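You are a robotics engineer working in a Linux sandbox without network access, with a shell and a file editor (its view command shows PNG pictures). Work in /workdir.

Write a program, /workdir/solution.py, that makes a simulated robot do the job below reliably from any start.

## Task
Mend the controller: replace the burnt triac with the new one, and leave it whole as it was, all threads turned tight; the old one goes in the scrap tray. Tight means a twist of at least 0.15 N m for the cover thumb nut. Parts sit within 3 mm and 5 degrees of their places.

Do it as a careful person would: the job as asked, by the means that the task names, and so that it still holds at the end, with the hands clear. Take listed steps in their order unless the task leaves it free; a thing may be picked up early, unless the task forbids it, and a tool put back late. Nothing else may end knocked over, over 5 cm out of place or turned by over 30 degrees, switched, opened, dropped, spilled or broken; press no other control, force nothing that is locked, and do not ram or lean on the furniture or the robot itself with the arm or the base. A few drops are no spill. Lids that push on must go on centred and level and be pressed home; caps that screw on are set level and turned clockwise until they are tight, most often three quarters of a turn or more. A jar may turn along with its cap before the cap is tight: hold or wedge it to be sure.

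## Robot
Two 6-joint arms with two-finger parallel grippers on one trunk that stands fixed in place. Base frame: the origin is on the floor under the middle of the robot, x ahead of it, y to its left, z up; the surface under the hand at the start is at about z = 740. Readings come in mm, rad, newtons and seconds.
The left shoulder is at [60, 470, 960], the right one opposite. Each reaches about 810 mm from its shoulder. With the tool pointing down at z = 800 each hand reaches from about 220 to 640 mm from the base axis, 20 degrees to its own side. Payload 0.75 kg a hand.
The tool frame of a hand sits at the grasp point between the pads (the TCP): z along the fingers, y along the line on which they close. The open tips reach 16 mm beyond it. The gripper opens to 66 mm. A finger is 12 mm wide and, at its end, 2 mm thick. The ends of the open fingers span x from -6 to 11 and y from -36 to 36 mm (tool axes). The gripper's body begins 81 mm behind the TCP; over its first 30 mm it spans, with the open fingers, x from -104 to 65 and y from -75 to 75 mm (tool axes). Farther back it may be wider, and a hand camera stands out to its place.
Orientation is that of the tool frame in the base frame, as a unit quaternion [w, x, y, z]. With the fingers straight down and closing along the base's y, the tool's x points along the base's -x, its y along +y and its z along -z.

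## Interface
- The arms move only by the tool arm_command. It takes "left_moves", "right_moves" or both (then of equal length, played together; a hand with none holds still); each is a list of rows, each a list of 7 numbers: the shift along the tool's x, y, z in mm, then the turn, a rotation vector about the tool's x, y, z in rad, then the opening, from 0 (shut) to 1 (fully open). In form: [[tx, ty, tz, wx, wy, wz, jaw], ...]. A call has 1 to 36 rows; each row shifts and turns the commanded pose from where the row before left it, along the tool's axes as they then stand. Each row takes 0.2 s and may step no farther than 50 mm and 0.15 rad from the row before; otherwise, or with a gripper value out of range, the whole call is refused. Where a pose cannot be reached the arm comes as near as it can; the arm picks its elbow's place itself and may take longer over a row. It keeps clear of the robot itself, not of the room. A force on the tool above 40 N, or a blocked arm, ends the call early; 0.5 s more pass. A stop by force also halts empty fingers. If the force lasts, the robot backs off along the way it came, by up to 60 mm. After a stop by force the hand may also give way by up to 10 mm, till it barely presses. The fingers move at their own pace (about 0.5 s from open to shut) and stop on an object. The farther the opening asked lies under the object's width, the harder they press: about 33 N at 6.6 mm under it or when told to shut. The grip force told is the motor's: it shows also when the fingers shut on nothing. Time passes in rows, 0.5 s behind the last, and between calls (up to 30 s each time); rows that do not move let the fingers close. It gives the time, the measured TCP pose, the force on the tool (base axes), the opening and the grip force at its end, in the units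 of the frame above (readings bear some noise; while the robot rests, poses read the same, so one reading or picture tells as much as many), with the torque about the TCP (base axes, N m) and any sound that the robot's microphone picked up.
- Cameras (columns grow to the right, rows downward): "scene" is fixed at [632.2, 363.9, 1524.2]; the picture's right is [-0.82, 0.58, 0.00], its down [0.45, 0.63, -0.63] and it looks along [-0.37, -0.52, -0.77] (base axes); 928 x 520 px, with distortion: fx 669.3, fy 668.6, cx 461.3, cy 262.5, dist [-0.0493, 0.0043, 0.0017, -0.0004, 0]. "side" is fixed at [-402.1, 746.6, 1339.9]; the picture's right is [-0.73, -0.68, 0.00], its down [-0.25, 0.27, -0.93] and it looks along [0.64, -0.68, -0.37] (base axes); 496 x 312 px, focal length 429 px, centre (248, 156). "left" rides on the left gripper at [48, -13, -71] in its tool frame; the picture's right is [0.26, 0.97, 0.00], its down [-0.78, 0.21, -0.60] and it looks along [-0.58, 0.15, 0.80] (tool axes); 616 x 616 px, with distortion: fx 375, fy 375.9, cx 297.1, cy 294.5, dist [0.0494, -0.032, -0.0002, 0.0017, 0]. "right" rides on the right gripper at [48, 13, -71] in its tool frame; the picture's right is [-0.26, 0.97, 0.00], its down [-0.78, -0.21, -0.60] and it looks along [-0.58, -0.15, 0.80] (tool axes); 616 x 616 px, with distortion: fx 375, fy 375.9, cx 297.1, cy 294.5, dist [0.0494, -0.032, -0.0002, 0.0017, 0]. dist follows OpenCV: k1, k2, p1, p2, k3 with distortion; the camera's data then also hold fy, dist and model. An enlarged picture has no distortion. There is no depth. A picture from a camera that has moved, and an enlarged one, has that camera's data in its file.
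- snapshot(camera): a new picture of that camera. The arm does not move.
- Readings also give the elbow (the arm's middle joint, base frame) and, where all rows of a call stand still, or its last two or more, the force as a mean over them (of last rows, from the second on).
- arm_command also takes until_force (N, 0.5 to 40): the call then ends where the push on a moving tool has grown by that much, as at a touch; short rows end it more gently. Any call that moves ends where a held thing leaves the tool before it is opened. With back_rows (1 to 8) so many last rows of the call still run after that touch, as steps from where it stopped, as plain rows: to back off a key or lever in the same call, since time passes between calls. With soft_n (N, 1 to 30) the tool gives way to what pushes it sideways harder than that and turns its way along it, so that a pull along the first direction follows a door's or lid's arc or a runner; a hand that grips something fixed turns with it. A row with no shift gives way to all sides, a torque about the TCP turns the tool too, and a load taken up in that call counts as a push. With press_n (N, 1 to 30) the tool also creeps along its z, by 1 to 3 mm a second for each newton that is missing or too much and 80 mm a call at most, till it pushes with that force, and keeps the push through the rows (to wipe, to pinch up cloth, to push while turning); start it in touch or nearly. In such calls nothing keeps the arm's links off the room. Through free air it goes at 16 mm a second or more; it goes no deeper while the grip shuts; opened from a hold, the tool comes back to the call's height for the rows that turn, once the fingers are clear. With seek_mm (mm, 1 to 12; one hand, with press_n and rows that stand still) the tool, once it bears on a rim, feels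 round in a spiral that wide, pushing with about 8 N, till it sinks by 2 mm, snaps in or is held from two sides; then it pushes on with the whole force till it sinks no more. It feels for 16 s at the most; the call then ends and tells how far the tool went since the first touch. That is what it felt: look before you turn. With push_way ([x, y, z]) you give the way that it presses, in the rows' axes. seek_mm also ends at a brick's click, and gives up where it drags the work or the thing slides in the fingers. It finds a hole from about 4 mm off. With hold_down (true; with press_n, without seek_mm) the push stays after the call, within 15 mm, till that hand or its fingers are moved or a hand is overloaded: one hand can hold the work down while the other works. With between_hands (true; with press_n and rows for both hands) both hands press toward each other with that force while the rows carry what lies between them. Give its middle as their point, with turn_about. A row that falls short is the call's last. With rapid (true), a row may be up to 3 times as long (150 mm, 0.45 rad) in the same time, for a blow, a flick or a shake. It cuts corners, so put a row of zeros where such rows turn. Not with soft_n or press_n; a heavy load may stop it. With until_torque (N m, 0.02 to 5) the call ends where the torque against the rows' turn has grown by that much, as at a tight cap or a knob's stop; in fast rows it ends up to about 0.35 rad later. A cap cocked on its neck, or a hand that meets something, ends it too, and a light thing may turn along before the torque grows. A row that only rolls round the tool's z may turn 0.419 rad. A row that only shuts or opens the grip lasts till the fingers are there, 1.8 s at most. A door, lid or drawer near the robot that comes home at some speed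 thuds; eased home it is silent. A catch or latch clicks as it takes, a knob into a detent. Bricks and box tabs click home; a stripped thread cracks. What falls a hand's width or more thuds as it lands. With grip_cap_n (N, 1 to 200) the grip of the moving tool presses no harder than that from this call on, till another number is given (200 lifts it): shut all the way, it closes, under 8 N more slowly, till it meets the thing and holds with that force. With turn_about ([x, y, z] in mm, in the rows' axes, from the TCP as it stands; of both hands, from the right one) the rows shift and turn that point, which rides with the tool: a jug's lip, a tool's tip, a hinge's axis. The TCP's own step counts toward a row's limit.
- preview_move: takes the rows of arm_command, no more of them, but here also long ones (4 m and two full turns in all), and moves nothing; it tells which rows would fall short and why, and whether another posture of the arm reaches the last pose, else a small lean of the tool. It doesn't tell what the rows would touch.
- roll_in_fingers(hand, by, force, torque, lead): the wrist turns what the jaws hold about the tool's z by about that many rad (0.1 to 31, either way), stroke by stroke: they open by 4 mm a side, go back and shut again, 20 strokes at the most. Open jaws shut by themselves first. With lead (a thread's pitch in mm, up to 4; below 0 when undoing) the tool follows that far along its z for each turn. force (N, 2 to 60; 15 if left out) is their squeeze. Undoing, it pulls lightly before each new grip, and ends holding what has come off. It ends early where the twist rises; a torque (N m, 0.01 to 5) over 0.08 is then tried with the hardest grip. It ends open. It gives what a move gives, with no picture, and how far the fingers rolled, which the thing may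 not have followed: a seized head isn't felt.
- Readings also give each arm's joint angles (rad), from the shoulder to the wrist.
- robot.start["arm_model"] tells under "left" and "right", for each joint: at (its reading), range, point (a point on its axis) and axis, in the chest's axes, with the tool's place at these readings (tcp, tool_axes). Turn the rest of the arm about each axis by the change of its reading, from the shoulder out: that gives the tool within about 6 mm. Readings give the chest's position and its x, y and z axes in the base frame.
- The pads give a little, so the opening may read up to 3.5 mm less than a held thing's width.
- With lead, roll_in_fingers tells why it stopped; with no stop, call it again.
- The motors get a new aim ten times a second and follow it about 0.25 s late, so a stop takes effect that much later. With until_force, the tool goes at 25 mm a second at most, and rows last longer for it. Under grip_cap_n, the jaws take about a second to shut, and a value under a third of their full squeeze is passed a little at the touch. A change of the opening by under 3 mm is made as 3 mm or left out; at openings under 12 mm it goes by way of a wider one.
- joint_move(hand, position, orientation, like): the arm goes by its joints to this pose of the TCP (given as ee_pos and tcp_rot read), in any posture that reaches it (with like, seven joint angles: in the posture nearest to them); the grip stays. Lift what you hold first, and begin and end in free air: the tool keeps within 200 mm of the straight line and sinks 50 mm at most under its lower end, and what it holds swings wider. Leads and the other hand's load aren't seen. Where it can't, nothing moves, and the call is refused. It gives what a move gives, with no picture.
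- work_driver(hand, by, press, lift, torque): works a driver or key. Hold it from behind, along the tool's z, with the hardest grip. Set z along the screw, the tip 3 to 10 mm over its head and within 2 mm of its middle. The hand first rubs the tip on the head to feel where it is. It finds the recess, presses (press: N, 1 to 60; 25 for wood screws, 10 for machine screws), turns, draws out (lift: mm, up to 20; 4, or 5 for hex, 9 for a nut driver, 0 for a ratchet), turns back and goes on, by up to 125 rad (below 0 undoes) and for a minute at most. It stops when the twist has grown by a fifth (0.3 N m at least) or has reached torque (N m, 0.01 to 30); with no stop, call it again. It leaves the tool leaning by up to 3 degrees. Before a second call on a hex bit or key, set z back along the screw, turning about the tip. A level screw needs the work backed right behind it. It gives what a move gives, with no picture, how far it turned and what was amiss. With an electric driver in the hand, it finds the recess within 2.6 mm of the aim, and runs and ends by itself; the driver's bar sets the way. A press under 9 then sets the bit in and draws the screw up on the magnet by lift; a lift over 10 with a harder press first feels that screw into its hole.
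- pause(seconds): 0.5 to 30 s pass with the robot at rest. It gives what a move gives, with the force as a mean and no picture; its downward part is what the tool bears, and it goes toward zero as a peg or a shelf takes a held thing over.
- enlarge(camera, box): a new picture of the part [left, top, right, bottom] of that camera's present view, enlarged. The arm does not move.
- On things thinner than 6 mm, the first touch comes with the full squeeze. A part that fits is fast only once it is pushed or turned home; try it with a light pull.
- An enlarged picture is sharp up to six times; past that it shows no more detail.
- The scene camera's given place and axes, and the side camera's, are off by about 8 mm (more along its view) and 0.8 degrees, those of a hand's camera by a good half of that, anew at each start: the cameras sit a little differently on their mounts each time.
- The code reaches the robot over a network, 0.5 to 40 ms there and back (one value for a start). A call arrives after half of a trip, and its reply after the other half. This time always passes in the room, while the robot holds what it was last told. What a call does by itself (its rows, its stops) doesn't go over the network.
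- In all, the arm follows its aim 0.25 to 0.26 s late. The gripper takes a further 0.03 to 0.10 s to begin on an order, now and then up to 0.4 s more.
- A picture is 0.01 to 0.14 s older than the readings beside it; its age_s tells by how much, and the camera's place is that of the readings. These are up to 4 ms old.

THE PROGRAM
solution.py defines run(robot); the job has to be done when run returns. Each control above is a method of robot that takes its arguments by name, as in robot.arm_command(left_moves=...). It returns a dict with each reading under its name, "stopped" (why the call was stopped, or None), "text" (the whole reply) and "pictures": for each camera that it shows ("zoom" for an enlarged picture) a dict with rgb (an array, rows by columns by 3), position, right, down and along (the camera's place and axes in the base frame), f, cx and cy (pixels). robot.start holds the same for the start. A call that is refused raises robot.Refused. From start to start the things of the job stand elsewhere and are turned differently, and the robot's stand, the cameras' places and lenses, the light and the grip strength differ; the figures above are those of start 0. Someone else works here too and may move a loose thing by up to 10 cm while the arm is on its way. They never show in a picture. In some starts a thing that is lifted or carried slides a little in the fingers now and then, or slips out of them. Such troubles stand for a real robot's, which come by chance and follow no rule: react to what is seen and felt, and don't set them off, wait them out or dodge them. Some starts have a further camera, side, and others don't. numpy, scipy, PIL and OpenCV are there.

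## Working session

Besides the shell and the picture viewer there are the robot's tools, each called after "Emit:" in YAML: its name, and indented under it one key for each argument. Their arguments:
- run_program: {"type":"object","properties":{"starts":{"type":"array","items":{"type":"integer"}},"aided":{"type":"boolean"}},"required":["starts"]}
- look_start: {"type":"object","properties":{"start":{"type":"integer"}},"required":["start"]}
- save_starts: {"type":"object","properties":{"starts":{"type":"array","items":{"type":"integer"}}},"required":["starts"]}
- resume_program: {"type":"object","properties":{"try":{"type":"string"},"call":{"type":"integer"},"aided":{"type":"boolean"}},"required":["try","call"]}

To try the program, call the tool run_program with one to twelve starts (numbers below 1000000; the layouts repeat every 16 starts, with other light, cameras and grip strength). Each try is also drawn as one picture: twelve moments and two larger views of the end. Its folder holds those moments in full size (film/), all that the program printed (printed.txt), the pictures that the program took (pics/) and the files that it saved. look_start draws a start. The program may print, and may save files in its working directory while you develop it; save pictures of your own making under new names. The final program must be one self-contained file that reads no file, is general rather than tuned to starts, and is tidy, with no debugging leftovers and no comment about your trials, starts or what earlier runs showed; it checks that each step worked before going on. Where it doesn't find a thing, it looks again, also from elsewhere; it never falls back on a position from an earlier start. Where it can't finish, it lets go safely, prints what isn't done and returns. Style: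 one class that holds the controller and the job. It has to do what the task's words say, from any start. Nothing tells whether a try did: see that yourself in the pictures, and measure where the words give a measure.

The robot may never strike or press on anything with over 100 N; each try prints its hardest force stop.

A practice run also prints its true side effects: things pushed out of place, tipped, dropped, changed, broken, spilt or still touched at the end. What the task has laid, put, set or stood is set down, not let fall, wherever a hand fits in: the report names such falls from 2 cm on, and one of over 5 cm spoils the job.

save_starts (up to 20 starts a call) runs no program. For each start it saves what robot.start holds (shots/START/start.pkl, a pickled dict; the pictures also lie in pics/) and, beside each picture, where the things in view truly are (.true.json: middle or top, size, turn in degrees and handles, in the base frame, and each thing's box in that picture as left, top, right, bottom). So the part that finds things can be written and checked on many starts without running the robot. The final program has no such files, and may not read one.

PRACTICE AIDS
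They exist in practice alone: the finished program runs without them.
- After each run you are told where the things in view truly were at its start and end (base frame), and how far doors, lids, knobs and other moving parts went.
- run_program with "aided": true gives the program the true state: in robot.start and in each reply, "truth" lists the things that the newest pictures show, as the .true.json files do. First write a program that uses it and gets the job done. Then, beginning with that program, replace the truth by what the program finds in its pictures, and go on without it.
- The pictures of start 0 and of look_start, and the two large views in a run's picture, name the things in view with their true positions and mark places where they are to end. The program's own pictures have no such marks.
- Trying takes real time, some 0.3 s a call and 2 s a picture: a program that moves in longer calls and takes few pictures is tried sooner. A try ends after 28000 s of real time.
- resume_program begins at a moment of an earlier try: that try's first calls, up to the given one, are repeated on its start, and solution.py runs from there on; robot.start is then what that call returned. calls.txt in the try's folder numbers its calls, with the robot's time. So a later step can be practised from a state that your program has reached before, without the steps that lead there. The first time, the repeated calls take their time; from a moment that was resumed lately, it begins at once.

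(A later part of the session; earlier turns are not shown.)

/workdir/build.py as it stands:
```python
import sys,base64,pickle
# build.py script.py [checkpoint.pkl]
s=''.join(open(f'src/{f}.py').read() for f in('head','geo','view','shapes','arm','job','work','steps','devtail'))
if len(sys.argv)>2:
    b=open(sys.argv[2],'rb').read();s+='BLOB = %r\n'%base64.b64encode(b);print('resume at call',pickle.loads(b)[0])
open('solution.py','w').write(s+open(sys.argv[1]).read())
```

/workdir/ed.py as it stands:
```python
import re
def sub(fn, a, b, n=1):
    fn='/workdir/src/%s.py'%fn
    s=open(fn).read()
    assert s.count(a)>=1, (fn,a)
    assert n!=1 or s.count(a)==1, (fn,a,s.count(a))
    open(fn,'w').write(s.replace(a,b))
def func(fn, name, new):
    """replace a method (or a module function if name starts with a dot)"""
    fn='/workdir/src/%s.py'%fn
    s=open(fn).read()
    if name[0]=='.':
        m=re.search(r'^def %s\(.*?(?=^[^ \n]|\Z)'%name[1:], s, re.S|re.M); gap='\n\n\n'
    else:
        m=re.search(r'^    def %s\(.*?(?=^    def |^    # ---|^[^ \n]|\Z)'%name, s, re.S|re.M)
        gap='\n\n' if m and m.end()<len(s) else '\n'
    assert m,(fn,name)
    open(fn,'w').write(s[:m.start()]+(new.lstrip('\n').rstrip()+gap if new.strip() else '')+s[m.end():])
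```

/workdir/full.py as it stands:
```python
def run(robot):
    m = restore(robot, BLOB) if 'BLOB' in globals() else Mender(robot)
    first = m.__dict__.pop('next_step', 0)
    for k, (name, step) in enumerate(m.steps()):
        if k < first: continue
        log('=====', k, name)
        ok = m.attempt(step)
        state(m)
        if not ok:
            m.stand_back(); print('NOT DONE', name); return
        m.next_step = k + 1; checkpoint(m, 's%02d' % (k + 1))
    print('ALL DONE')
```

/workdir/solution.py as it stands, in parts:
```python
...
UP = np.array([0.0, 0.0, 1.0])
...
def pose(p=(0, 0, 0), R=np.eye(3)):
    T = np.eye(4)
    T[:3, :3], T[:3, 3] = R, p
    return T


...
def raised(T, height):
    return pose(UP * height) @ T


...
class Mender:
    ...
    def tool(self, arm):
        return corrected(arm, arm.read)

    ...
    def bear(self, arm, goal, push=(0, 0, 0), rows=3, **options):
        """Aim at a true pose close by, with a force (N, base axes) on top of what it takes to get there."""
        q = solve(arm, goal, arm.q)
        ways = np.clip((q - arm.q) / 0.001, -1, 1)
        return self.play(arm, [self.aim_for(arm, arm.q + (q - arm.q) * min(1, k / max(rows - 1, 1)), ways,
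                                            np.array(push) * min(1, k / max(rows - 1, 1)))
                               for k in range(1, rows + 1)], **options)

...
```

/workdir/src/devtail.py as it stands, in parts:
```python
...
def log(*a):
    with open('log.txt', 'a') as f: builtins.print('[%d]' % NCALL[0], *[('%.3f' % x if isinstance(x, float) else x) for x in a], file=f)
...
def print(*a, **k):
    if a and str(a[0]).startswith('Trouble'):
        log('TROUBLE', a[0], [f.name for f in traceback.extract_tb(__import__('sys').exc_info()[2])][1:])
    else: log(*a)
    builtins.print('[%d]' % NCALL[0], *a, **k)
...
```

```bash
cd /workdir; sed -n 1,290p src/steps.py
```

```text
    # ------------------------------------------------------------ handling parts

    def park(self, arm):
        """Set the held part down in a place on the mat that is seen to be free."""
        thing = arm.held
        if thing is self.cover:
            return self.put_down(arm, self.mat @ pose(COVER_REST))
        now = self.tool(arm) @ arm.hold
        R = resting(now)[:3, :3] if thing.turns or now[2, 2] < 0.7 else np.eye(3)
        height = half_height(thing, pose(0 * UP, R))
        rows = range(-250, -100, 10) if arm is self.right else range(110, 260, 10)
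        spots = [apply(self.mat, [x, y, 0]) for x in range(-75, -15, 10) for y in rows]
        spots.sort(key=lambda p: 0.02 * np.linalg.norm(p - now[:3, 3]) - min(self.room([p + height * UP]), 55))
        for _ in range(3):
            spot = spots[0]
            goal = pose(spot + height * UP, R)
            if self.seems_free(arm, goal):
                break
            spots = [p for p in spots if np.linalg.norm(p - spot) > 55] or spots
        self.put_down(arm, goal)

    def seems_free(self, arm, goal):
        """Carry the held part to just short of a place, and see whether there is only mat round it."""
        back = unit((goal @ inverse(arm.hold))[:3, 0] * [-1, -1, 0])
        self.carry(arm, pose(25 * back) @ goal, 30)
        view = self.look(arm)
        ground = np.vstack([circle([*goal[:2, 3], self.level], radius, ANY)[:, :3] for radius in (8, 16, 24)])
        uv = pixels(view, ground)
        u, v = np.round(uv[in_sight(view, uv)]).astype(int).T
        log('free?', len(u), (~colours(view)[3][v, u]).sum())
        return (~colours(view)[3][v, u]).sum() < 6

    def lay_aside(self, thing):
        if self.right.held is thing:
            self.park(self.right)

    def hover_over(self, arm, thing, grasp, height, opening):
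        """Hover over a part of the controller, and measure where the controller is."""
        self.travel(arm, raised(self.box @ thing.seat @ grasp, height), opening)
        self.see_controller(arm, thing.seat[:3, 3])

    def pull(self, arm, thing, grasp, depth):
        """Pull a part out of its push fit, with a few newtons more at a time."""
        self.close_on(arm, self.box @ thing.seat @ grasp, width_in(thing, grasp), 18)
        start, risen, self.heard = self.tool(arm), 0.0, ''
        for force in range(0, 37, 3):
            stopped = self.bear(arm, raised(start, risen + 1), force * UP)
            risen = self.tool(arm)[2, 3] - start[2, 3]
            log('pulling', force, risen, self.left.force, self.right.force, self.tool(self.left)[2, 3])
            if stopped or 'pop' in self.heard or risen > 10:
                break
        if 'pop' not in self.heard and risen < 10:
            raise RuntimeError('the %s does not come off' % thing.name)
        log('pulled', force, risen, arm.force, arm.opening)
        arm.held, arm.hold, arm.width, thing.fitted = thing, inverse(grasp), width_in(thing, grasp) - 1.5, False
        self.move(arm, raised(start, depth), step=7, free=False)

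    def misfit(self, arm):
        """Shift and turn from its seat to where the held part is."""
        return pose_gap(self.box @ arm.held.seat, self.tool(arm) @ arm.hold)

    def seated(self, arm, height=0.0):
        """The tool's pose when the held part is at a height over its seat."""
        return raised(self.box @ arm.held.seat, height) @ inverse(arm.hold)

    def line_up(self, arm, high, low):
        """Bring the held part close over its seat, measuring part and controller on the way."""
        seat = arm.held.seat
        self.carry(arm, self.box @ seat, high)
        self.confirm_hold(arm)
        self.see_controller(arm, seat[:3, 3])
        self.move(arm, self.seated(arm, low + 2), step=8)
        self.confirm_hold(arm)
        self.see_controller(arm, seat[:3, 3])
        self.settle(arm, self.seated(arm, low), arm.hold[:3, 3], 0.5, 3)
        log('lined up', self.misfit(arm) * [1, 1, 1, 57, 57, 57], arm.hold[:3, 3])

    def press_home(self, arm, touch, inside):
        """Lower the held part into its push fit, and push harder and harder until it snaps in.
        touch, inside: heights over the seat at which it should be guided, and at which it surely is."""
        thing, self.heard = arm.held, ''
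        self.bear(arm, self.seated(arm, touch), -2 * UP, 5)
        log('touch', self.misfit(arm) * [1, 1, 1, 57, 57, 57])
        for feel in (self.misfit(arm)[2] > inside, True):
            if feel:
                self.feel_in(arm)
                log('felt', self.misfit(arm) * [1, 1, 1, 57, 57, 57])
            if self.misfit(arm)[2] > 8:
                break
            for force in (6, 12, 16, 20, 24, 27, 30, 33, 36):
                if 'snap' in self.heard or self.bear(arm, self.seated(arm, self.misfit(arm)[2] - 1), -force * UP):
                    break
            log('pushed', force, self.misfit(arm)[:3], arm.force)
            if 'snap' in self.heard:
                thing.fitted = True
                return self.let_go(arm, 32)
            self.relax(arm)
        raise RuntimeError('the %s does not snap in' % thing.name)

    # ------------------------------------------------------------ the housing

    def hold_housing(self, y, lean):
        """Grip the housing's walls with the right hand."""
        grasp = tips_at([0, y, 22], -np.pi / 2, lean)
        self.travel(self.right, raised(self.box @ grasp, 55), FULL_OPENING)
        self.see_controller(self.right, [0, y, 22])
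        self.close_on(self.right, self.box @ grasp, 2 * COVER_HALF[0], 28)

    def release_housing(self):
        self.relax(self.right)
        self.grip(self.right, FULL_OPENING)
        self.rise(self.right, 55)

    def work_place(self):
        """The nearest free place on the mat at which the right hand reaches the nuts well, and the left the socket."""
        body = box_points(np.array([29, 85, 5]), 10) + 8 * UP
        shifts = [[x, y, 0] for x in range(0, -151, -5) for y in range(-60, 61, 5)]
        for shift in sorted(shifts, key=np.linalg.norm):
            box = pose(shift) @ self.home
            points = apply(box, body)
            if (spare_reach(self.right, box @ self.nuts[1].seat @ NUT_GRASP) > 40
                    and spare_reach(self.left, box @ self.new.seat @ TRIAC_GRASP) > 55
                    and self.room(points, ['housing']) > 6
                    and box_distance(points + 8 * UP, self.mat @ pose(COVER_REST), self.cover.half) > 6
                    and (np.abs(apply(inverse(self.mat), points)[:, :2]) < MAT_HALF).all()):
                return box
        raise RuntimeError('there is no room to bring the controller within reach')

    def slide(self, goal, slack):
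        """Carry the controller just over the mat, round the strips' near side, unless it is near enough its goal."""
        arm = self.right
        if stud_shift(self.box, goal) < slack:
            return
        self.hold_housing(0, 0.25)
        hold = inverse(self.box) @ self.tool(arm)
        near, far = sorted([self.box[:2, 3], goal[:2, 3]], key=lambda p: p[0])
        stops = [flat([*p, self.box[2, 3]], yaw_of(goal)) @ hold
                 for p in (self.box[:2, 3], (near[0], far[1]), goal[:2, 3])]
        try:
            self.move(arm, *[raised(T, 10) for T in stops], step=6, free=False)
            log('carried', pose_gap(stops[-1], self.tool(arm)) * [1, 1, 1, 57, 57, 57])
            self.bear(arm, raised(stops[-1], -1.5), -2 * UP, 5)
        finally:
            box = self.tool(arm) @ inverse(hold)
            self.box = flat([*box[:2, 3], self.box[2, 3]], yaw_of(box))
        self.release_housing()
        self.see_controller(arm, [0, 0, 22])
        log('slid', pose_gap(goal, self.box) * [1, 1, 1, 57, 57, 57], self.box[:3, 3])
        if stud_shift(self.box, goal) > slack:
            raise RuntimeError('the controller has not come along')

    def look_over(self):
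        """Measure the controller from over its middle."""
        self.travel(self.right, self.box @ tips_at([0, -25, 80], np.pi / 2), FULL_OPENING)
        self.see_controller(self.right, COVER_TOP * UP)

    def bring_near(self):
        """Bring the controller within reach, or back there if the work has made it wander."""
        if self.place is None:
            self.place = self.work_place()
        else:
            self.look_over()
        self.slide(self.place, 22)

    # ------------------------------------------------------------ the nuts

    def nut_pose(self, nut):
        """Pose of a nut on its stud."""
        return raised(self.box @ nut.seat, NUT_PITCH * min(nut.turned, NUT_TRAVEL) / (2 * np.pi))

    def reach_nut(self, nut):
        self.hover_over(self.right, nut, NUT_GRASP, 34, 36)
        self.move(self.right, self.nut_pose(nut) @ NUT_GRASP, step=10)

    def regrip_nut(self, nut, roll, x=1.0):
        """Let go of a nut on its stud, turn the wrist to an angle, see where the nut now is, and take it again."""
        arm = self.right
        self.grip(arm, 36)
        self.roll(arm, arm.spin * (roll - arm.q[5]))
        nut.pose = self.nut_pose(nut)
        self.find_again(arm, nut)
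        self.box = pose((nut.pose - self.nut_pose(nut))[:3, 3] * [1, 1, 0]) @ self.box
        yaw = yaw_of(self.tool(arm) @ pose(0 * UP, DOWN))
        self.settle(arm, tips_at(apply(self.nut_pose(nut), -2.5 * UP), yaw, 0, x), TIP * UP, 0.7, 3)
        self.relax(arm)
        self.grip(arm, 0)
        self.feel_nut(nut)

    def feel_nut(self, nut):
        if not 20.5 < self.right.opening < 25.5:
            nut.pose, nut.missing = self.nut_pose(nut), True
            raise RuntimeError('the %s is not between the fingers' % nut.name)

    def stroke(self, nut, by, step=0.4, **options):
        """Turn a nut, clockwise above 0. Gives why the turn was stopped, or None."""
        arm = self.right
        before = arm.q[5]
        stopped = self.roll(arm, by, step, **options)
        nut.turned = max(nut.turned - arm.spin * (arm.q[5] - before), 0)
        log('stroke', arm.q[5] - before, nut.turned, arm.moment, arm.opening)
        self.feel_nut(nut)
        return stopped

    def twist_nut(self, nut, roll, way, steps):
        """Take a nut with the pads' middles at a wrist angle, and turn it in small steps, clockwise if way is 1.
        After each, yields the twists so far, beyond the wrist's friction."""
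        arm = self.right
        self.grip(arm, 36)
        self.sync(arm)
        self.roll(arm, roll - 0.3 * way - arm.q[5])
        idle = []
        for _ in range(6):
            self.roll(arm, 0.05 * way)
            idle.append(-way * arm.moment @ arm.read[:3, 2])
        self.regrip_nut(nut, arm.q[5], TIPS[0])
        self.bear(arm, self.tool(arm), -8 * UP)
        twists = [0.0]
        for _ in range(steps):
            self.roll(arm, 0.04 * way)
            twists.append(-way * arm.moment @ arm.read[:3, 2] - np.mean(idle[1:]))
            yield np.convolve(twists, [0.5, 0.5], 'valid')

    def loosen(self, nut):
        """Turn a tight nut back slowly, until it runs freely."""
        for _ in range(8):
            for twists in self.twist_nut(nut, 0, -1, 26):
                if len(twists) > 12 and twists[-12:].mean() < 0.06:
                    log('loosened', twists)
                    nut.turned = 0.5
                    return self.relax(self.right)
            log('still tight', twists)
            self.relax(self.right)
        raise RuntimeError('the %s does not come loose' % nut.name)

    def comes_off(self, nut):
        """Move the gripped nut up and aside, and see whether the cover stays behind. If it does, the nut is
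        in hand. If it comes along, whole or by this end, the nut is on its thread, and is set back."""
        arm = self.right
        before = self.look(arm)
        body = apply(inverse(before.pose) @ self.nut_pose(nut), corners(nut.half + 2))
        before.hidden = cv2.dilate(before.hidden + hull_mask(before, body), np.ones((13, 13)))
        patch = box_points(np.array([36, 22, 0]), 1)[::2] - nut.half[2] * UP
        points = apply(self.box @ nut.seat, patch)
        lever = 1 + patch[:, 1:2] * np.sign(nut.seat[1, 3]) / (STUDS[1] + COVER_HALF[1])
        self.bear(arm, raised(before.tool, 7), rows=4)
        for shift in ([-4, 2, -8], [-7, 4, -12]):
            self.bear(arm, before.tool @ pose(shift))
            self.feel_nut(nut)
            after = self.look(arm)
            after.hidden = before.hidden
            carried = apply(after.tool @ inverse(before.tool), points) - points
            stayed = likeness(before, after, points, [points])
            came = likeness(before, after, points, [points + carried, points + carried * lever])
            log('comes off', stayed, came, (after.tool - before.tool)[:3, 3])
            if stayed > max(came + 0.25, 0.55):
                arm.held, arm.hold, arm.width, nut.fitted = nut, inverse(NUT_GRASP), arm.opening, False
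                self.rise(arm, 12)
                return True
            if came > stayed + 0.25:
                break
        self.bear(arm, raised(before.tool, 6))
        self.bear(arm, before.tool, rows=4)
        return False

    def unscrew(self, nut):
        if nut.fitted:
            self.bring_near()
            self.reach_nut(nut)
            if nut.turned < STROKE:
                self.loosen(nut)
            self.regrip_nut(nut, STROKE / 2)
            for number in range(12):
                if nut.turned > NUT_TRAVEL + 2 and self.comes_off(nut):
                    break
                if number:
                    self.regrip_nut(nut, STROKE / 2)
                self.stroke(nut, -STROKE)
            else:
                raise RuntimeError('the %s does not come off' % nut.name)
        self.lay_aside(nut)

    def start_nut(self, nut):
        """Set the held nut on its stud and turn it, until its thread has caught."""
        arm = self.right
        for _ in range(4):
            self.line_up(arm, 30, 11)
            if not -1.5 < arm.hold[0, 3] < 3.5 or abs(arm.hold[0, 2]) > 0.07:
                raise RuntimeError('the %s sits askew in the fingers' % nut.name)
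            for _ in range(3):
```

```bash
cd /workdir; sed -n 290,570p src/steps.py
```

```text
            for _ in range(3):
                self.bear(arm, self.seated(arm, 4), -4 * UP, 4)
                log('touch', self.misfit(arm) * [1, 1, 1, 57, 57, 57])
                if np.hypot(*self.misfit(arm)[:2]) < 0.9:
                    break
            arm.held, nut.fitted, nut.turned = None, True, NUT_TRAVEL
            self.stroke(nut, STROKE / 2 - arm.spin * arm.q[5])
            if not self.comes_off(nut):
                return
        raise RuntimeError('the thread of the %s does not catch' % nut.name)

    def tighten(self, nut, roll, steps=36):
        """Turn a seated nut on until the twist is ample or the fingers have ridden over one of its facets.
        Gives the greatest twist."""
        for twists in self.twist_nut(nut, roll, 1, steps):
            if twists[-1] > TARGET_TWIST or (twists[:-16] > 0.12).any():
                break
        log('tighten', twists)
        self.relax(self.right)
        self.grip(self.right, 36)
        return twists.max()

    def screw_on(self, nut):
        self.bring_near()
        if nut.fitted:
            self.reach_nut(nut)
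            self.regrip_nut(nut, STROKE / 2)
            self.comes_off(nut)
        else:
            self.fetch(self.right, nut, NUT_GRASP)
        if self.right.held:
            self.start_nut(nut)
        wanted = TIGHT + 0.07
        for number in range(12):
            self.regrip_nut(nut, -STROKE / 2)
            if nut.turned > STROKE + 7:
                self.stroke(nut, STROKE)
            elif self.stroke(nut, STROKE, 0.08, until_torque=0.08):
                if self.tighten(nut, 0.2 * (number % 3 - 1)) > wanted:
                    return self.rise(self.right, 30)
                wanted = max(wanted - 0.02, TIGHT + 0.03)
        raise RuntimeError('the %s does not get tight' % nut.name)

    def try_nut(self, nut):
        """Make sure that a nut is tight, in strokes that are short enough to keep the fingers off the knob."""
        self.bring_near()
        self.reach_nut(nut)
        across, wanted = self.right.q[5], TIGHT + 0.07
        for number in range(9):
            if self.tighten(nut, across - 0.2 - 0.1 * (number % 3), 20) > wanted:
                return self.rise(self.right, 30)
            wanted = max(wanted - 0.01, TIGHT + 0.03)
        raise RuntimeError('the %s does not stay tight' % nut.name)

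    # ------------------------------------------------------------ the steps

    def find_parts(self):
        for thing in (self.tray, self.new):
            if thing.pose is None:
                self.search(self.left, thing, apply(self.mat, [0, 0.6 * MAT_HALF[1], 0]))
        self.withdraw(self.left)

    def take_knob_off(self):
        right, left = self.right, self.left
        if self.knob.fitted:
            self.withdraw(right)
            press = tips_at([0, 13, COVER_TOP], np.pi / 2, 0.78, -1.3)
            self.travel(left, raised(self.box @ press, 35), 0)
            self.see_controller(left, [0, 13, COVER_TOP])
            self.settle(left, raised(self.box @ press, 7), TIPS, 1.5, 2)
            self.bear(left, self.box @ press, -3 * UP)
            self.bear(left, self.box @ press, -24 * UP, 6)
            self.hover_over(right, self.knob, KNOB_PULL, 30, 48)
            self.pull(right, self.knob, KNOB_PULL, 26)
            self.relax(left)
            self.rise(left, 40)
            self.withdraw(left)
            self.see_controller(right, [0, SHAFT, COVER_TOP])
        self.lay_aside(self.knob)

    def take_cover_off(self):
        arm, cover = self.right, self.cover
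        if cover.fitted:
            self.bring_near()
            self.hover_over(arm, cover, COVER_GRASP, 42, FULL_OPENING)
            self.close_on(arm, cover.pose @ COVER_GRASP, 2 * COVER_HALF[0], 15)
            self.note_hold(arm, cover, COVER_GRASP)
            self.lift_straight(arm)
        self.lay_aside(cover)

    def in_tray(self, thing):
        return (np.abs(apply(inverse(self.tray.pose), thing.pose[:3, 3])) < TRAY_HALF + [-10, -10, 15]).all()

    def scrap_old_triac(self):
        arm, old, tray = self.left, self.old, self.tray
        if old.fitted:
            self.hold_housing(-10, 0.56)
            self.bear(self.right, raised(self.tool(self.right), -1), -20 * UP, 5)
            self.hover_over(arm, old, TRIAC_GRASP, 38, 26)
            self.pull(arm, old, TRIAC_GRASP, 42)
            self.check_hold(arm)
            self.release_housing()
            self.withdraw(self.right)
        elif self.in_tray(old):
            return
        else:
            self.take(arm, old, self.top_grasp(arm, old, old.pose)[1])
        R = resting(self.tool(arm) @ arm.hold)[:3, :3]
        height = self.level + TRAY_FLOOR + half_height(old, pose(0 * UP, R))
        self.travel(arm, within_reach(arm, pose([*tray.pose[:2, 3], height + 60], R) @ inverse(arm.hold), spare=15))
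        self.find_again(arm, tray)
        self.put_down(arm, pose([*tray.pose[:2, 3], height], R))
        self.find_again(arm, old)
        self.find_again(arm, tray)
        if not self.in_tray(old):
            raise RuntimeError('the burnt triac is not in the tray')

    def fit_new_triac(self):
        self.fetch(self.left, self.new, TRIAC_GRASP)
        self.line_up(self.left, 42, 10)
        self.press_home(self.left, 1, 3.4)
        self.withdraw(self.left)

    def put_cover_on(self):
        arm, cover = self.right, self.cover
        self.look_over()
        if cover.fitted:
            return
        self.take(arm, cover, COVER_GRASP)
        self.carry(arm, self.box @ cover.seat @ pose([-55, -120, 0]), 36)
        self.confirm_hold(arm)
        self.see_controller(arm, COVER_TOP * UP, 3.5)
        self.move(arm, self.seated(arm, 36))
        self.move(arm, self.seated(arm, 30), step=3)
        self.confirm_hold(arm)
        self.settle(arm, self.seated(arm, 30), TIPS, 0.5, 4)
        for height, stuck in ((21, 31), (13, 23), (6, 16), (0, 10), (-2, 3.5), (-2, 8)):
            self.bear(arm, self.seated(arm, max(height, self.misfit(arm)[2] - 10)), rows=4)
            log('cover down', self.misfit(arm) * [1, 1, 1, 57, 57, 57])
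            if self.misfit(arm)[2] > stuck:
                self.feel_in(arm)
        if self.misfit(arm)[2] > 4.5:
            raise RuntimeError('the cover does not go over the studs')
        cover.fitted = True
        self.let_go(arm, 40)
        self.see_controller(arm, COVER_TOP * UP)

    def put_knob_on(self):
        self.bring_near()
        self.fetch(self.right, self.knob, KNOB_GRASP)
        self.line_up(self.right, 34, 18)
        self.press_home(self.right, 11, 5)

    def finish(self):
        self.look_over()
        self.slide(self.home, 14)
        for arm in (self.right, self.left):
            self.withdraw(arm)

    # ------------------------------------------------------------ the job

    def free_hands(self):
        """Get both hands out of the work, set down what they hold well clear of it, and draw them back."""
        self.margin = 30.0
        for arm in (self.left, self.right):
            if self.tool(arm)[2, 3] < self.level + 120:
                self.relax(arm)
                if not arm.held:
                    self.grip(arm, arm.opening + 12)
                self.rise(arm, 45)
            self.lose_aim(arm)
            self.sync(arm)
        for arm in (self.left, self.right):
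            if not arm.held:
                self.withdraw(arm)
        for arm in (self.left, self.right):
            if arm.held:
                self.park(arm)
                self.withdraw(arm)
        self.margin = 0.0

    def astray(self, thing):
        """Whether a part is lost, or lies loose where it is in the way."""
        if thing.pose is None or thing.missing or thing.fitted:
            return thing.pose is not None and thing.missing
        if thing is self.cover:
            return stud_shift(thing.pose, self.mat @ pose(COVER_REST)) > 10
        return self.over_controller(thing)

    def retrieve(self, thing):
        """Find a part anew, and lay it aside if it is in the way."""
        arm = self.left if thing in (self.old, self.new, self.tray) else self.right
        thing.fitted = False
        self.search(arm, thing, thing.pose[:3, 3])
        if thing in (self.old, *self.nuts):
            off = np.abs(apply(inverse(self.box @ thing.seat), thing.pose[:3, 3]))
            thing.fitted = (off < ([7, 7, 12] if thing in self.nuts else 4.5)).all()
        if self.astray(thing):
            self.take(arm, thing, self.top_grasp(arm, thing, thing.pose)[1])
            self.park(arm)
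        self.withdraw(arm)

    def recover(self, thorough):
        """Free the hands and find what has gone astray; thorough: look over all the loose parts again."""
        self.free_hands()
        if self.home is None:
            return
        if self.astray(self.cover):
            self.retrieve(self.cover)
        self.find_controller()
        for thing in self.things:
            loose = thing.pose is not None and not thing.fitted and thing in (self.knob, self.new, *self.nuts)
            if self.astray(thing) or (thorough and loose):
                self.retrieve(thing)

    def attempt(self, step):
        """Carry out a step, putting things right and trying again after any trouble. Tells whether it is done."""
        servos = self.left.servo.copy(), self.right.servo.copy()
        for number in range(6):
            try:
                if number:
                    self.left.servo[:], self.right.servo[:] = servos      # a touch spoils what is learnt of friction
                    self.recover(number % 2 == 0)
                step()
                return True
            except self.troubles as trouble:
                print('Trouble: %s.' % str(trouble).rstrip('.'))
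        return False

    def stand_back(self):
        """Leave the work: lay down what is in hand, if need be straight below, and draw the hands back."""
        with suppress(*self.troubles):
            return self.free_hands()
        for arm in (self.left, self.right):
            with suppress(*self.troubles):
                if arm.held:
                    self.play(arm, [raised(arm.aim, self.level - self.tool(arm)[2, 3])], until_force=8)
                arm.held = None
                self.grip(arm, arm.opening + 14)
                self.rise(arm, 60)

    def steps(self):
        first, second = self.nuts
        return [('find the controller', self.survey),
                ('find the new triac and the tray', self.find_parts),
                ('bring the controller within reach', self.bring_near),
                ('pull the knob off', self.take_knob_off),
                ('unscrew the right nut', lambda: self.unscrew(first)),
                ('unscrew the left nut', lambda: self.unscrew(second)),
                ('lift the cover off', self.take_cover_off),
                ('put the burnt triac in the tray', self.scrap_old_triac),
                ('fit the new triac', self.fit_new_triac),
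                ('put the cover on', self.put_cover_on),
                ('screw the right nut on', lambda: self.screw_on(first)),
                ('screw the left nut on', lambda: self.screw_on(second)),
                ('push the knob on', self.put_knob_on),
                ('try the left nut again', lambda: self.try_nut(second)),
                ('try the right nut again', lambda: self.try_nut(first)),
                ('put the controller back', self.finish)]

    def mend(self):
        steps = self.steps()
        while steps and self.attempt(steps[0][1]):
            steps.pop(0)
        if steps:
            self.stand_back()
            print('Not done: %s.' % '; '.join(name for name, _ in steps))
        else:
            print('The triac is replaced, and the controller is whole again.')


def run(robot):
    Mender(robot).mend()
```

```bash
cd /workdir; ls runs | tail -15; ls runs/068_start147; cat rep.py rep2.py
```

```text
065_start146
066_start141
067_start204
068_start147
068_start148
068_start149
068_start150
068_start151
068_start152
068_start153
068_start154
068_start155
068_start156
068_start157
068_start158
calls.txt
ck_s01.pkl
ck_s02.pkl
ck_s03.pkl
ck_s04.pkl
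ck_s05.pkl
ck_s06.pkl
ck_s07.pkl
ck_s08.pkl
ck_s09.pkl
ck_s10.pkl
ck_s11.pkl
ck_s12.pkl
ck_s13.pkl
ck_s14.pkl
ck_s15.pkl
ck_s16.pkl
film
film.png
log.txt
pics
printed.txt
solution.py
views.pkl
import re,sys,glob
for r in sorted(glob.glob('runs/%s_start*'%sys.argv[1])):
    s=open(r+'/log.txt').read(); s=re.sub(r'\n(?!\[\d)',' ',s)
    L=s.split('\n'); out=[]
    for l in L:
        if 'loosened' in l or 'still tight' in l or '] tighten' in l:
            v=[float(x) for x in re.findall(r'-?\d\.\d*',l)]
            out.append('%s%d:%.2f'%('L' if 'loosened' in l else 'S' if 'still' in l else 'T',len(v),max(v)))
    t=[l for l in L if 'TRUTH' in l][-1]
    print(r[5:],' '.join(out), re.findall(r"thumb nu', \[.*?\], (-?\d+)",t), [l.split('rms')[1].split(']')[0][2:11] for l in L if ' arm ' in l and 'rms' in l], max([float(l.split()[2]) for l in L if '] short' in l] or [0]))
import re,glob,sys
for r in sorted(glob.glob('runs/%s_start*'%sys.argv[1])):
    s=open(r+'/log.txt').read(); s=re.sub(r'\n(?!\[\d)',' ',s)
    T=[l for l in s.split('\n') if 'TRUTH' in l]
    out=[]
    for l in T[10:]:
        t=eval(l.split('TRUTH')[1]); h=[x for x in t if 'controller hou' in x[0]]
        if not h: out.append('?'); continue
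        h=h[0]
        n=sorted([x for x in t if 'thumb' in x[0] and x[1][2]>790],key=lambda x:x[1][1])
        k=[x for x in t if 'black' in x[0] and x[1][2]>790]
        out.append(' '.join('%d/%d'%(x[2]-h[2],x[1][2]-800) for x in n+k))
    print(r[5:],out,[l[:90] for l in s.split('\n') if 'TROUBLE' in l])
```

View /workdir/runs/068_start147/film.png

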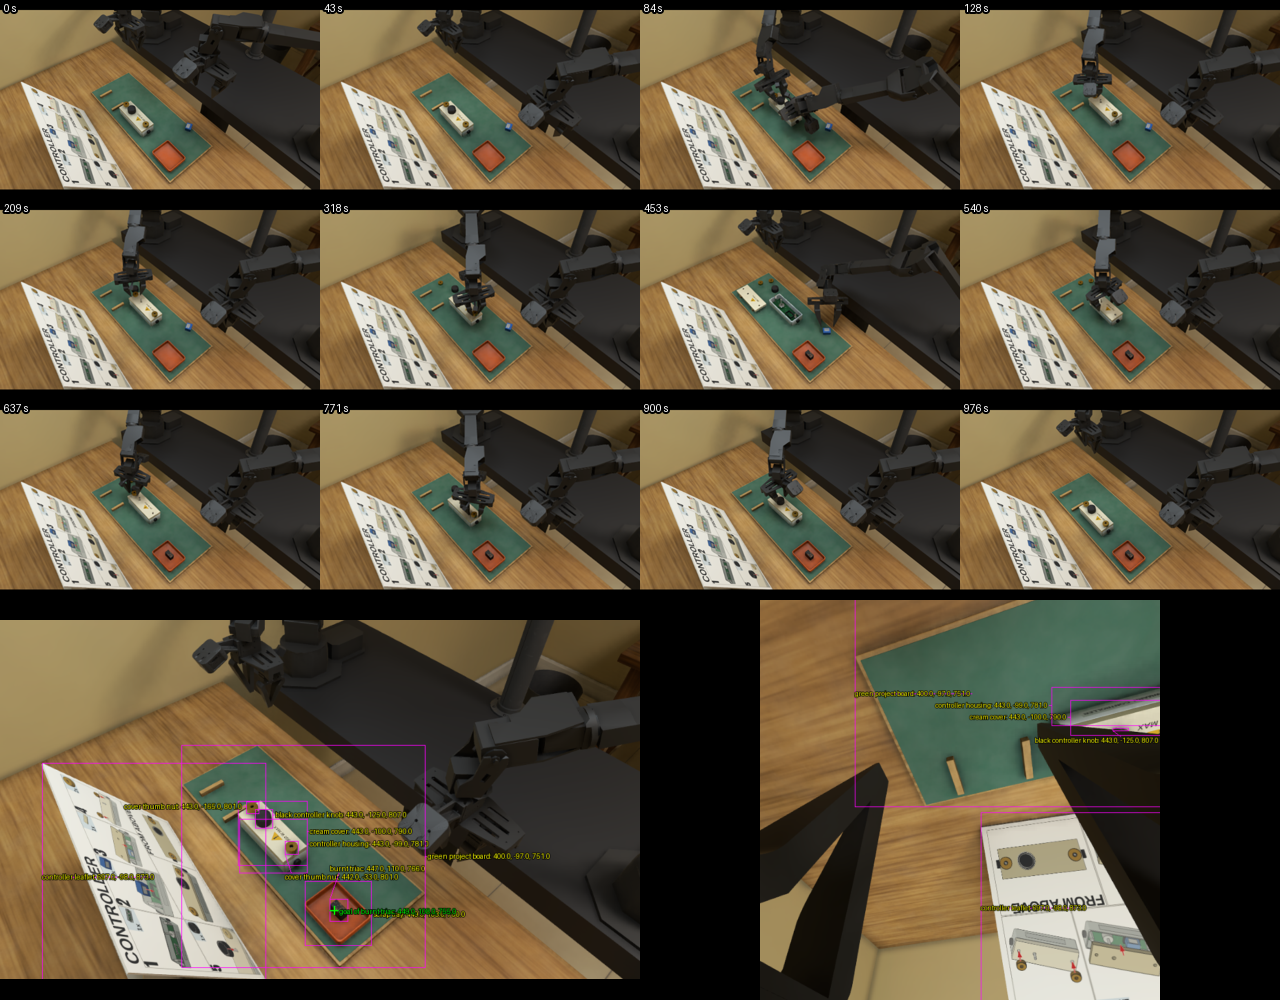

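```bash
cd /workdir; for r in runs/068_start*; do echo $r; python3 - <<EOF
import re
s=open('$r/log.txt').read(); s=re.sub(r'\n(?!\[\d)',' ',s)
for l in s.split('\n'):
    if '] carried' in l or '] slid' in l: print('   ',re.sub(r'\s+',' ',l)[:120])
T=[l for l in s.split('\n') if 'TRUTH' in l]
for l in (T[0],T[-1]):
    t=eval(l.split('TRUTH')[1]); print('   ',[x for x in t if 'controller hou' in x[0]])
EOF
done
```

```text
runs/068_start147
    [57] carried [-5.52 -3.4 -0.25 -1. 0.81 0.25]
    [62] slid [-6.58 -6.17 1.06 0. 0. 0.34] [ 389.31 -102.19 754.33]
    [602] carried [-1.55 -4.37 1.79 -0.97 0.71 0.24]
    [607] slid [-0.09 -4.74 0.04 0. 0. 0.78] [ 395.8 -100.77 753.31]
    [813] carried [-2.67 -4.44 1.72 -0.95 0.62 0.43]
    [818] slid [-0.5 -1.95 0.98 0. 0. 0.08] [445.39 -87.97 754.26]
    [('controller hou', [444, -97, 781], -90, 0)]
    [('controller hou', [443, -99, 781], -90, 0)]
runs/068_start148
    [60] carried [ 0.65 -4.91 0.6 -0.58 0.46 -0.45]
    [65] slid [-0.16 -6.19 0.18 0. 0. -0.3 ] [ 401. -105.38 750.59]
    [765] carried [-3. -2.36 2.1 -0.77 0.9 0.01]
    [770] slid [-2.77 -2.58 0.22 0. 0. 0.46] [ 438.38 -101.77 750.63]
    [('controller hou', [444, -97, 781], -90, 0)]
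    [('controller hou', [440, -100, 781], -90, 0)]
runs/068_start149
    [59] carried [-6.35 -1.79 0.46 -0.96 0.86 0.33]
    [64] slid [-6.56 -1.9 0.37 0. 0. 0.41] [369.58 -82.73 750.23]
    [763] carried [-5.09 -5.12 1.08 -1.08 0.62 0.48]
    [768] slid [-4.72 -5.59 -0.14 0. 0. 0.41] [421.42 -41.42 749.72]
    [('controller hou', [444, -47, 781], -90, 0)]
    [('controller hou', [439, -53, 781], -89, 0)]
runs/068_start150
    [57] carried [-4.52 -2.2 -0.23 -1.28 0.75 0.46]
    [62] slid [-5.72 -2.39 -0.45 0. 0. 0.52] [338.28 -61.29 752.46]
    [791] carried [-4.79 -2.51 0.61 -1.01 0.55 0.68]
    [796] slid [-4.72 -2.99 -0.46 0. 0. 0.64] [389.29 -36.89 752.46]
    [('controller hou', [394, -47, 781], -90, 0)]
    [('controller hou', [389, -51, 781], -89, 0)]
runs/068_start151
    [58] carried [-6.03 1.82 0.3 -0.97 0.71 0.84]
    [63] slid [-6.43 0.74 0.27 0. 0. 0.9 ] [380.9 -88.32 750.88]
    [783] carried [-2.89 -3.89 0.47 -0.77 0.84 0.37]
    [788] slid [-2.52 -3.03 0.53 0. 0. 0.14] [434.81 -42.09 751.14]
    [('controller hou', [444, -47, 781], -90, 0)]
    [('controller hou', [440, -51, 781], -90, 0)]
runs/068_start152
    [58] carried [-0.71 -5.41 0.72 -0.88 0.95 -0.48]
    [63] slid [-1.61 -5.75 0.13 0. 0. -0.3 ] [ 395.09 -103.63 750.68]
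    [328] carried [-1.15 -3.73 3.64 -0.71 0.37 -0.07]
    [333] slid [-0.68 -5.17 0.19 0. 0. 0.15] [ 396.02 -103.05 750.74]
    [798] carried [-4.36 -3.76 1.67 -1.14 1.06 0.29]
    [803] slid [-4.59 -4.04 0.08 0. 0. 0.35] [ 442.1 -101.93 750.63]
    [('controller hou', [444, -97, 781], -90, 0)]
    [('controller hou', [439, -102, 781], -90, 0)]
runs/068_start153
    [60] carried [-0.51 -5.78 0.79 -0.96 0.71 -0.33]
    [65] slid [-0.52 -6.37 0.02 0. 0. 0.07] [ 397.07 -101.61 751.14]
    [828] carried [-3.7 -3.21 1.31 -0.72 0.83 0.21]
    [833] slid [-3.37 -3.18 0.03 0. 0. 0.22] [439.23 -98.43 751.15]
    [('controller hou', [444, -97, 781], -90, 0)]
    [('controller hou', [440, -103, 781], -90, 0)]
runs/068_start154
    [57] carried [-2.47 -3.29 0.46 -0.57 0.69 0.07]
    [62] slid [-2.15 -3.75 -0.31 0. 0. 0.29] [ 401.1 -108.01 749.26]
    [770] carried [-2.62 -4.79 1.88 -1.09 0.89 0.1 ]
    [775] slid [-2.72 -5.21 -0.03 0. 0. 0.21] [ 450.53 -104.47 749.55]
    [('controller hou', [444, -97, 781], -90, 0)]
    [('controller hou', [441, -102, 781], -90, 0)]
runs/068_start155
    [61] carried [-5.39 -2.55 0.05 -1. 0.81 0.49]
    [66] slid [-6.2 -4.98 0.67 0. 0. 0.6 ] [376.77 -88.52 754.73]
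    [771] carried [-6.64 -1.59 1.09 -0.64 0.53 0.9 ]
    [776] slid [-6.71 -1.46 0.5 0. 0. 0.99] [426.26 -40. 754.55]
    [('controller hou', [444, -47, 781], -90, 0)]
    [('controller hou', [437, -50, 781], -89, 0)]
runs/068_start156
    [61] carried [-5.45 -2.5 0.42 -1.01 0.83 0.17]
    [66] slid [-5.5 -3.7 -0.12 0. 0. -0.07] [380.45 -89.22 751.82]
    [792] carried [-6.19 -1.11 0.99 -0.88 0.85 0.91]
    [797] slid [-6.91 -1.46 0.27 0. 0. 0.87] [429.05 -36.99 752.21]
    [('controller hou', [444, -47, 781], -90, 0)]
    [('controller hou', [437, -50, 781], -89, 0)]
runs/068_start157
    [58] carried [ 0.54 -4.84 0.42 -0.87 0.81 -0.46]
    [63] slid [ 0.24 -5.29 -0.27 0. 0. -0.39] [ 399.37 -101.8 748.44]
    [846] carried [-3.44 -3.99 1.89 -0.82 0.73 0.09]
    [851] slid [-3.21 -4.71 -0.11 0. 0. 0.28] [ 435.92 -101.21 748.61]
    [('controller hou', [444, -97, 781], -90, 0)]
    [('controller hou', [440, -102, 781], -90, 0)]
runs/068_start158
    [59] carried [-0.48 -5.08 0.87 -0.82 0.92 -0.32]
    [64] slid [-0.95 -5.69 0.1 0. 0. -0.36] [ 405.66 -110.73 750.25]
    [783] carried [-3.77 -3.09 1.33 -0.83 0.6 0.52]
    [788] slid [-2.62 -2.87 0.62 0. 0. 0.64] [ 443.98 -107.91 750.76]
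    [('controller hou', [444, -97, 781], -90, 0)]
    [('controller hou', [440, -101, 781], -89, 0)]
```

```bash
cd /workdir; cp -r src src_old8; cat > e40.py <<'EOF'
from ed import *
sub('steps',"""            self.bear(arm, raised(stops[-1], -1.5), -2 * UP, 5)
        finally:""","""            lag = pose((stops[-1] - self.tool(arm))[:3, 3] * [1, 1, 0])
            self.bear(arm, lag @ raised(stops[-1], -1.5), -2 * UP, 5)
        finally:""")
EOF
python3 e40.py; python3 build.py full.py; python3 -c "import ast;ast.parse(open('solution.py').read())"
```

```text
(no output)
```

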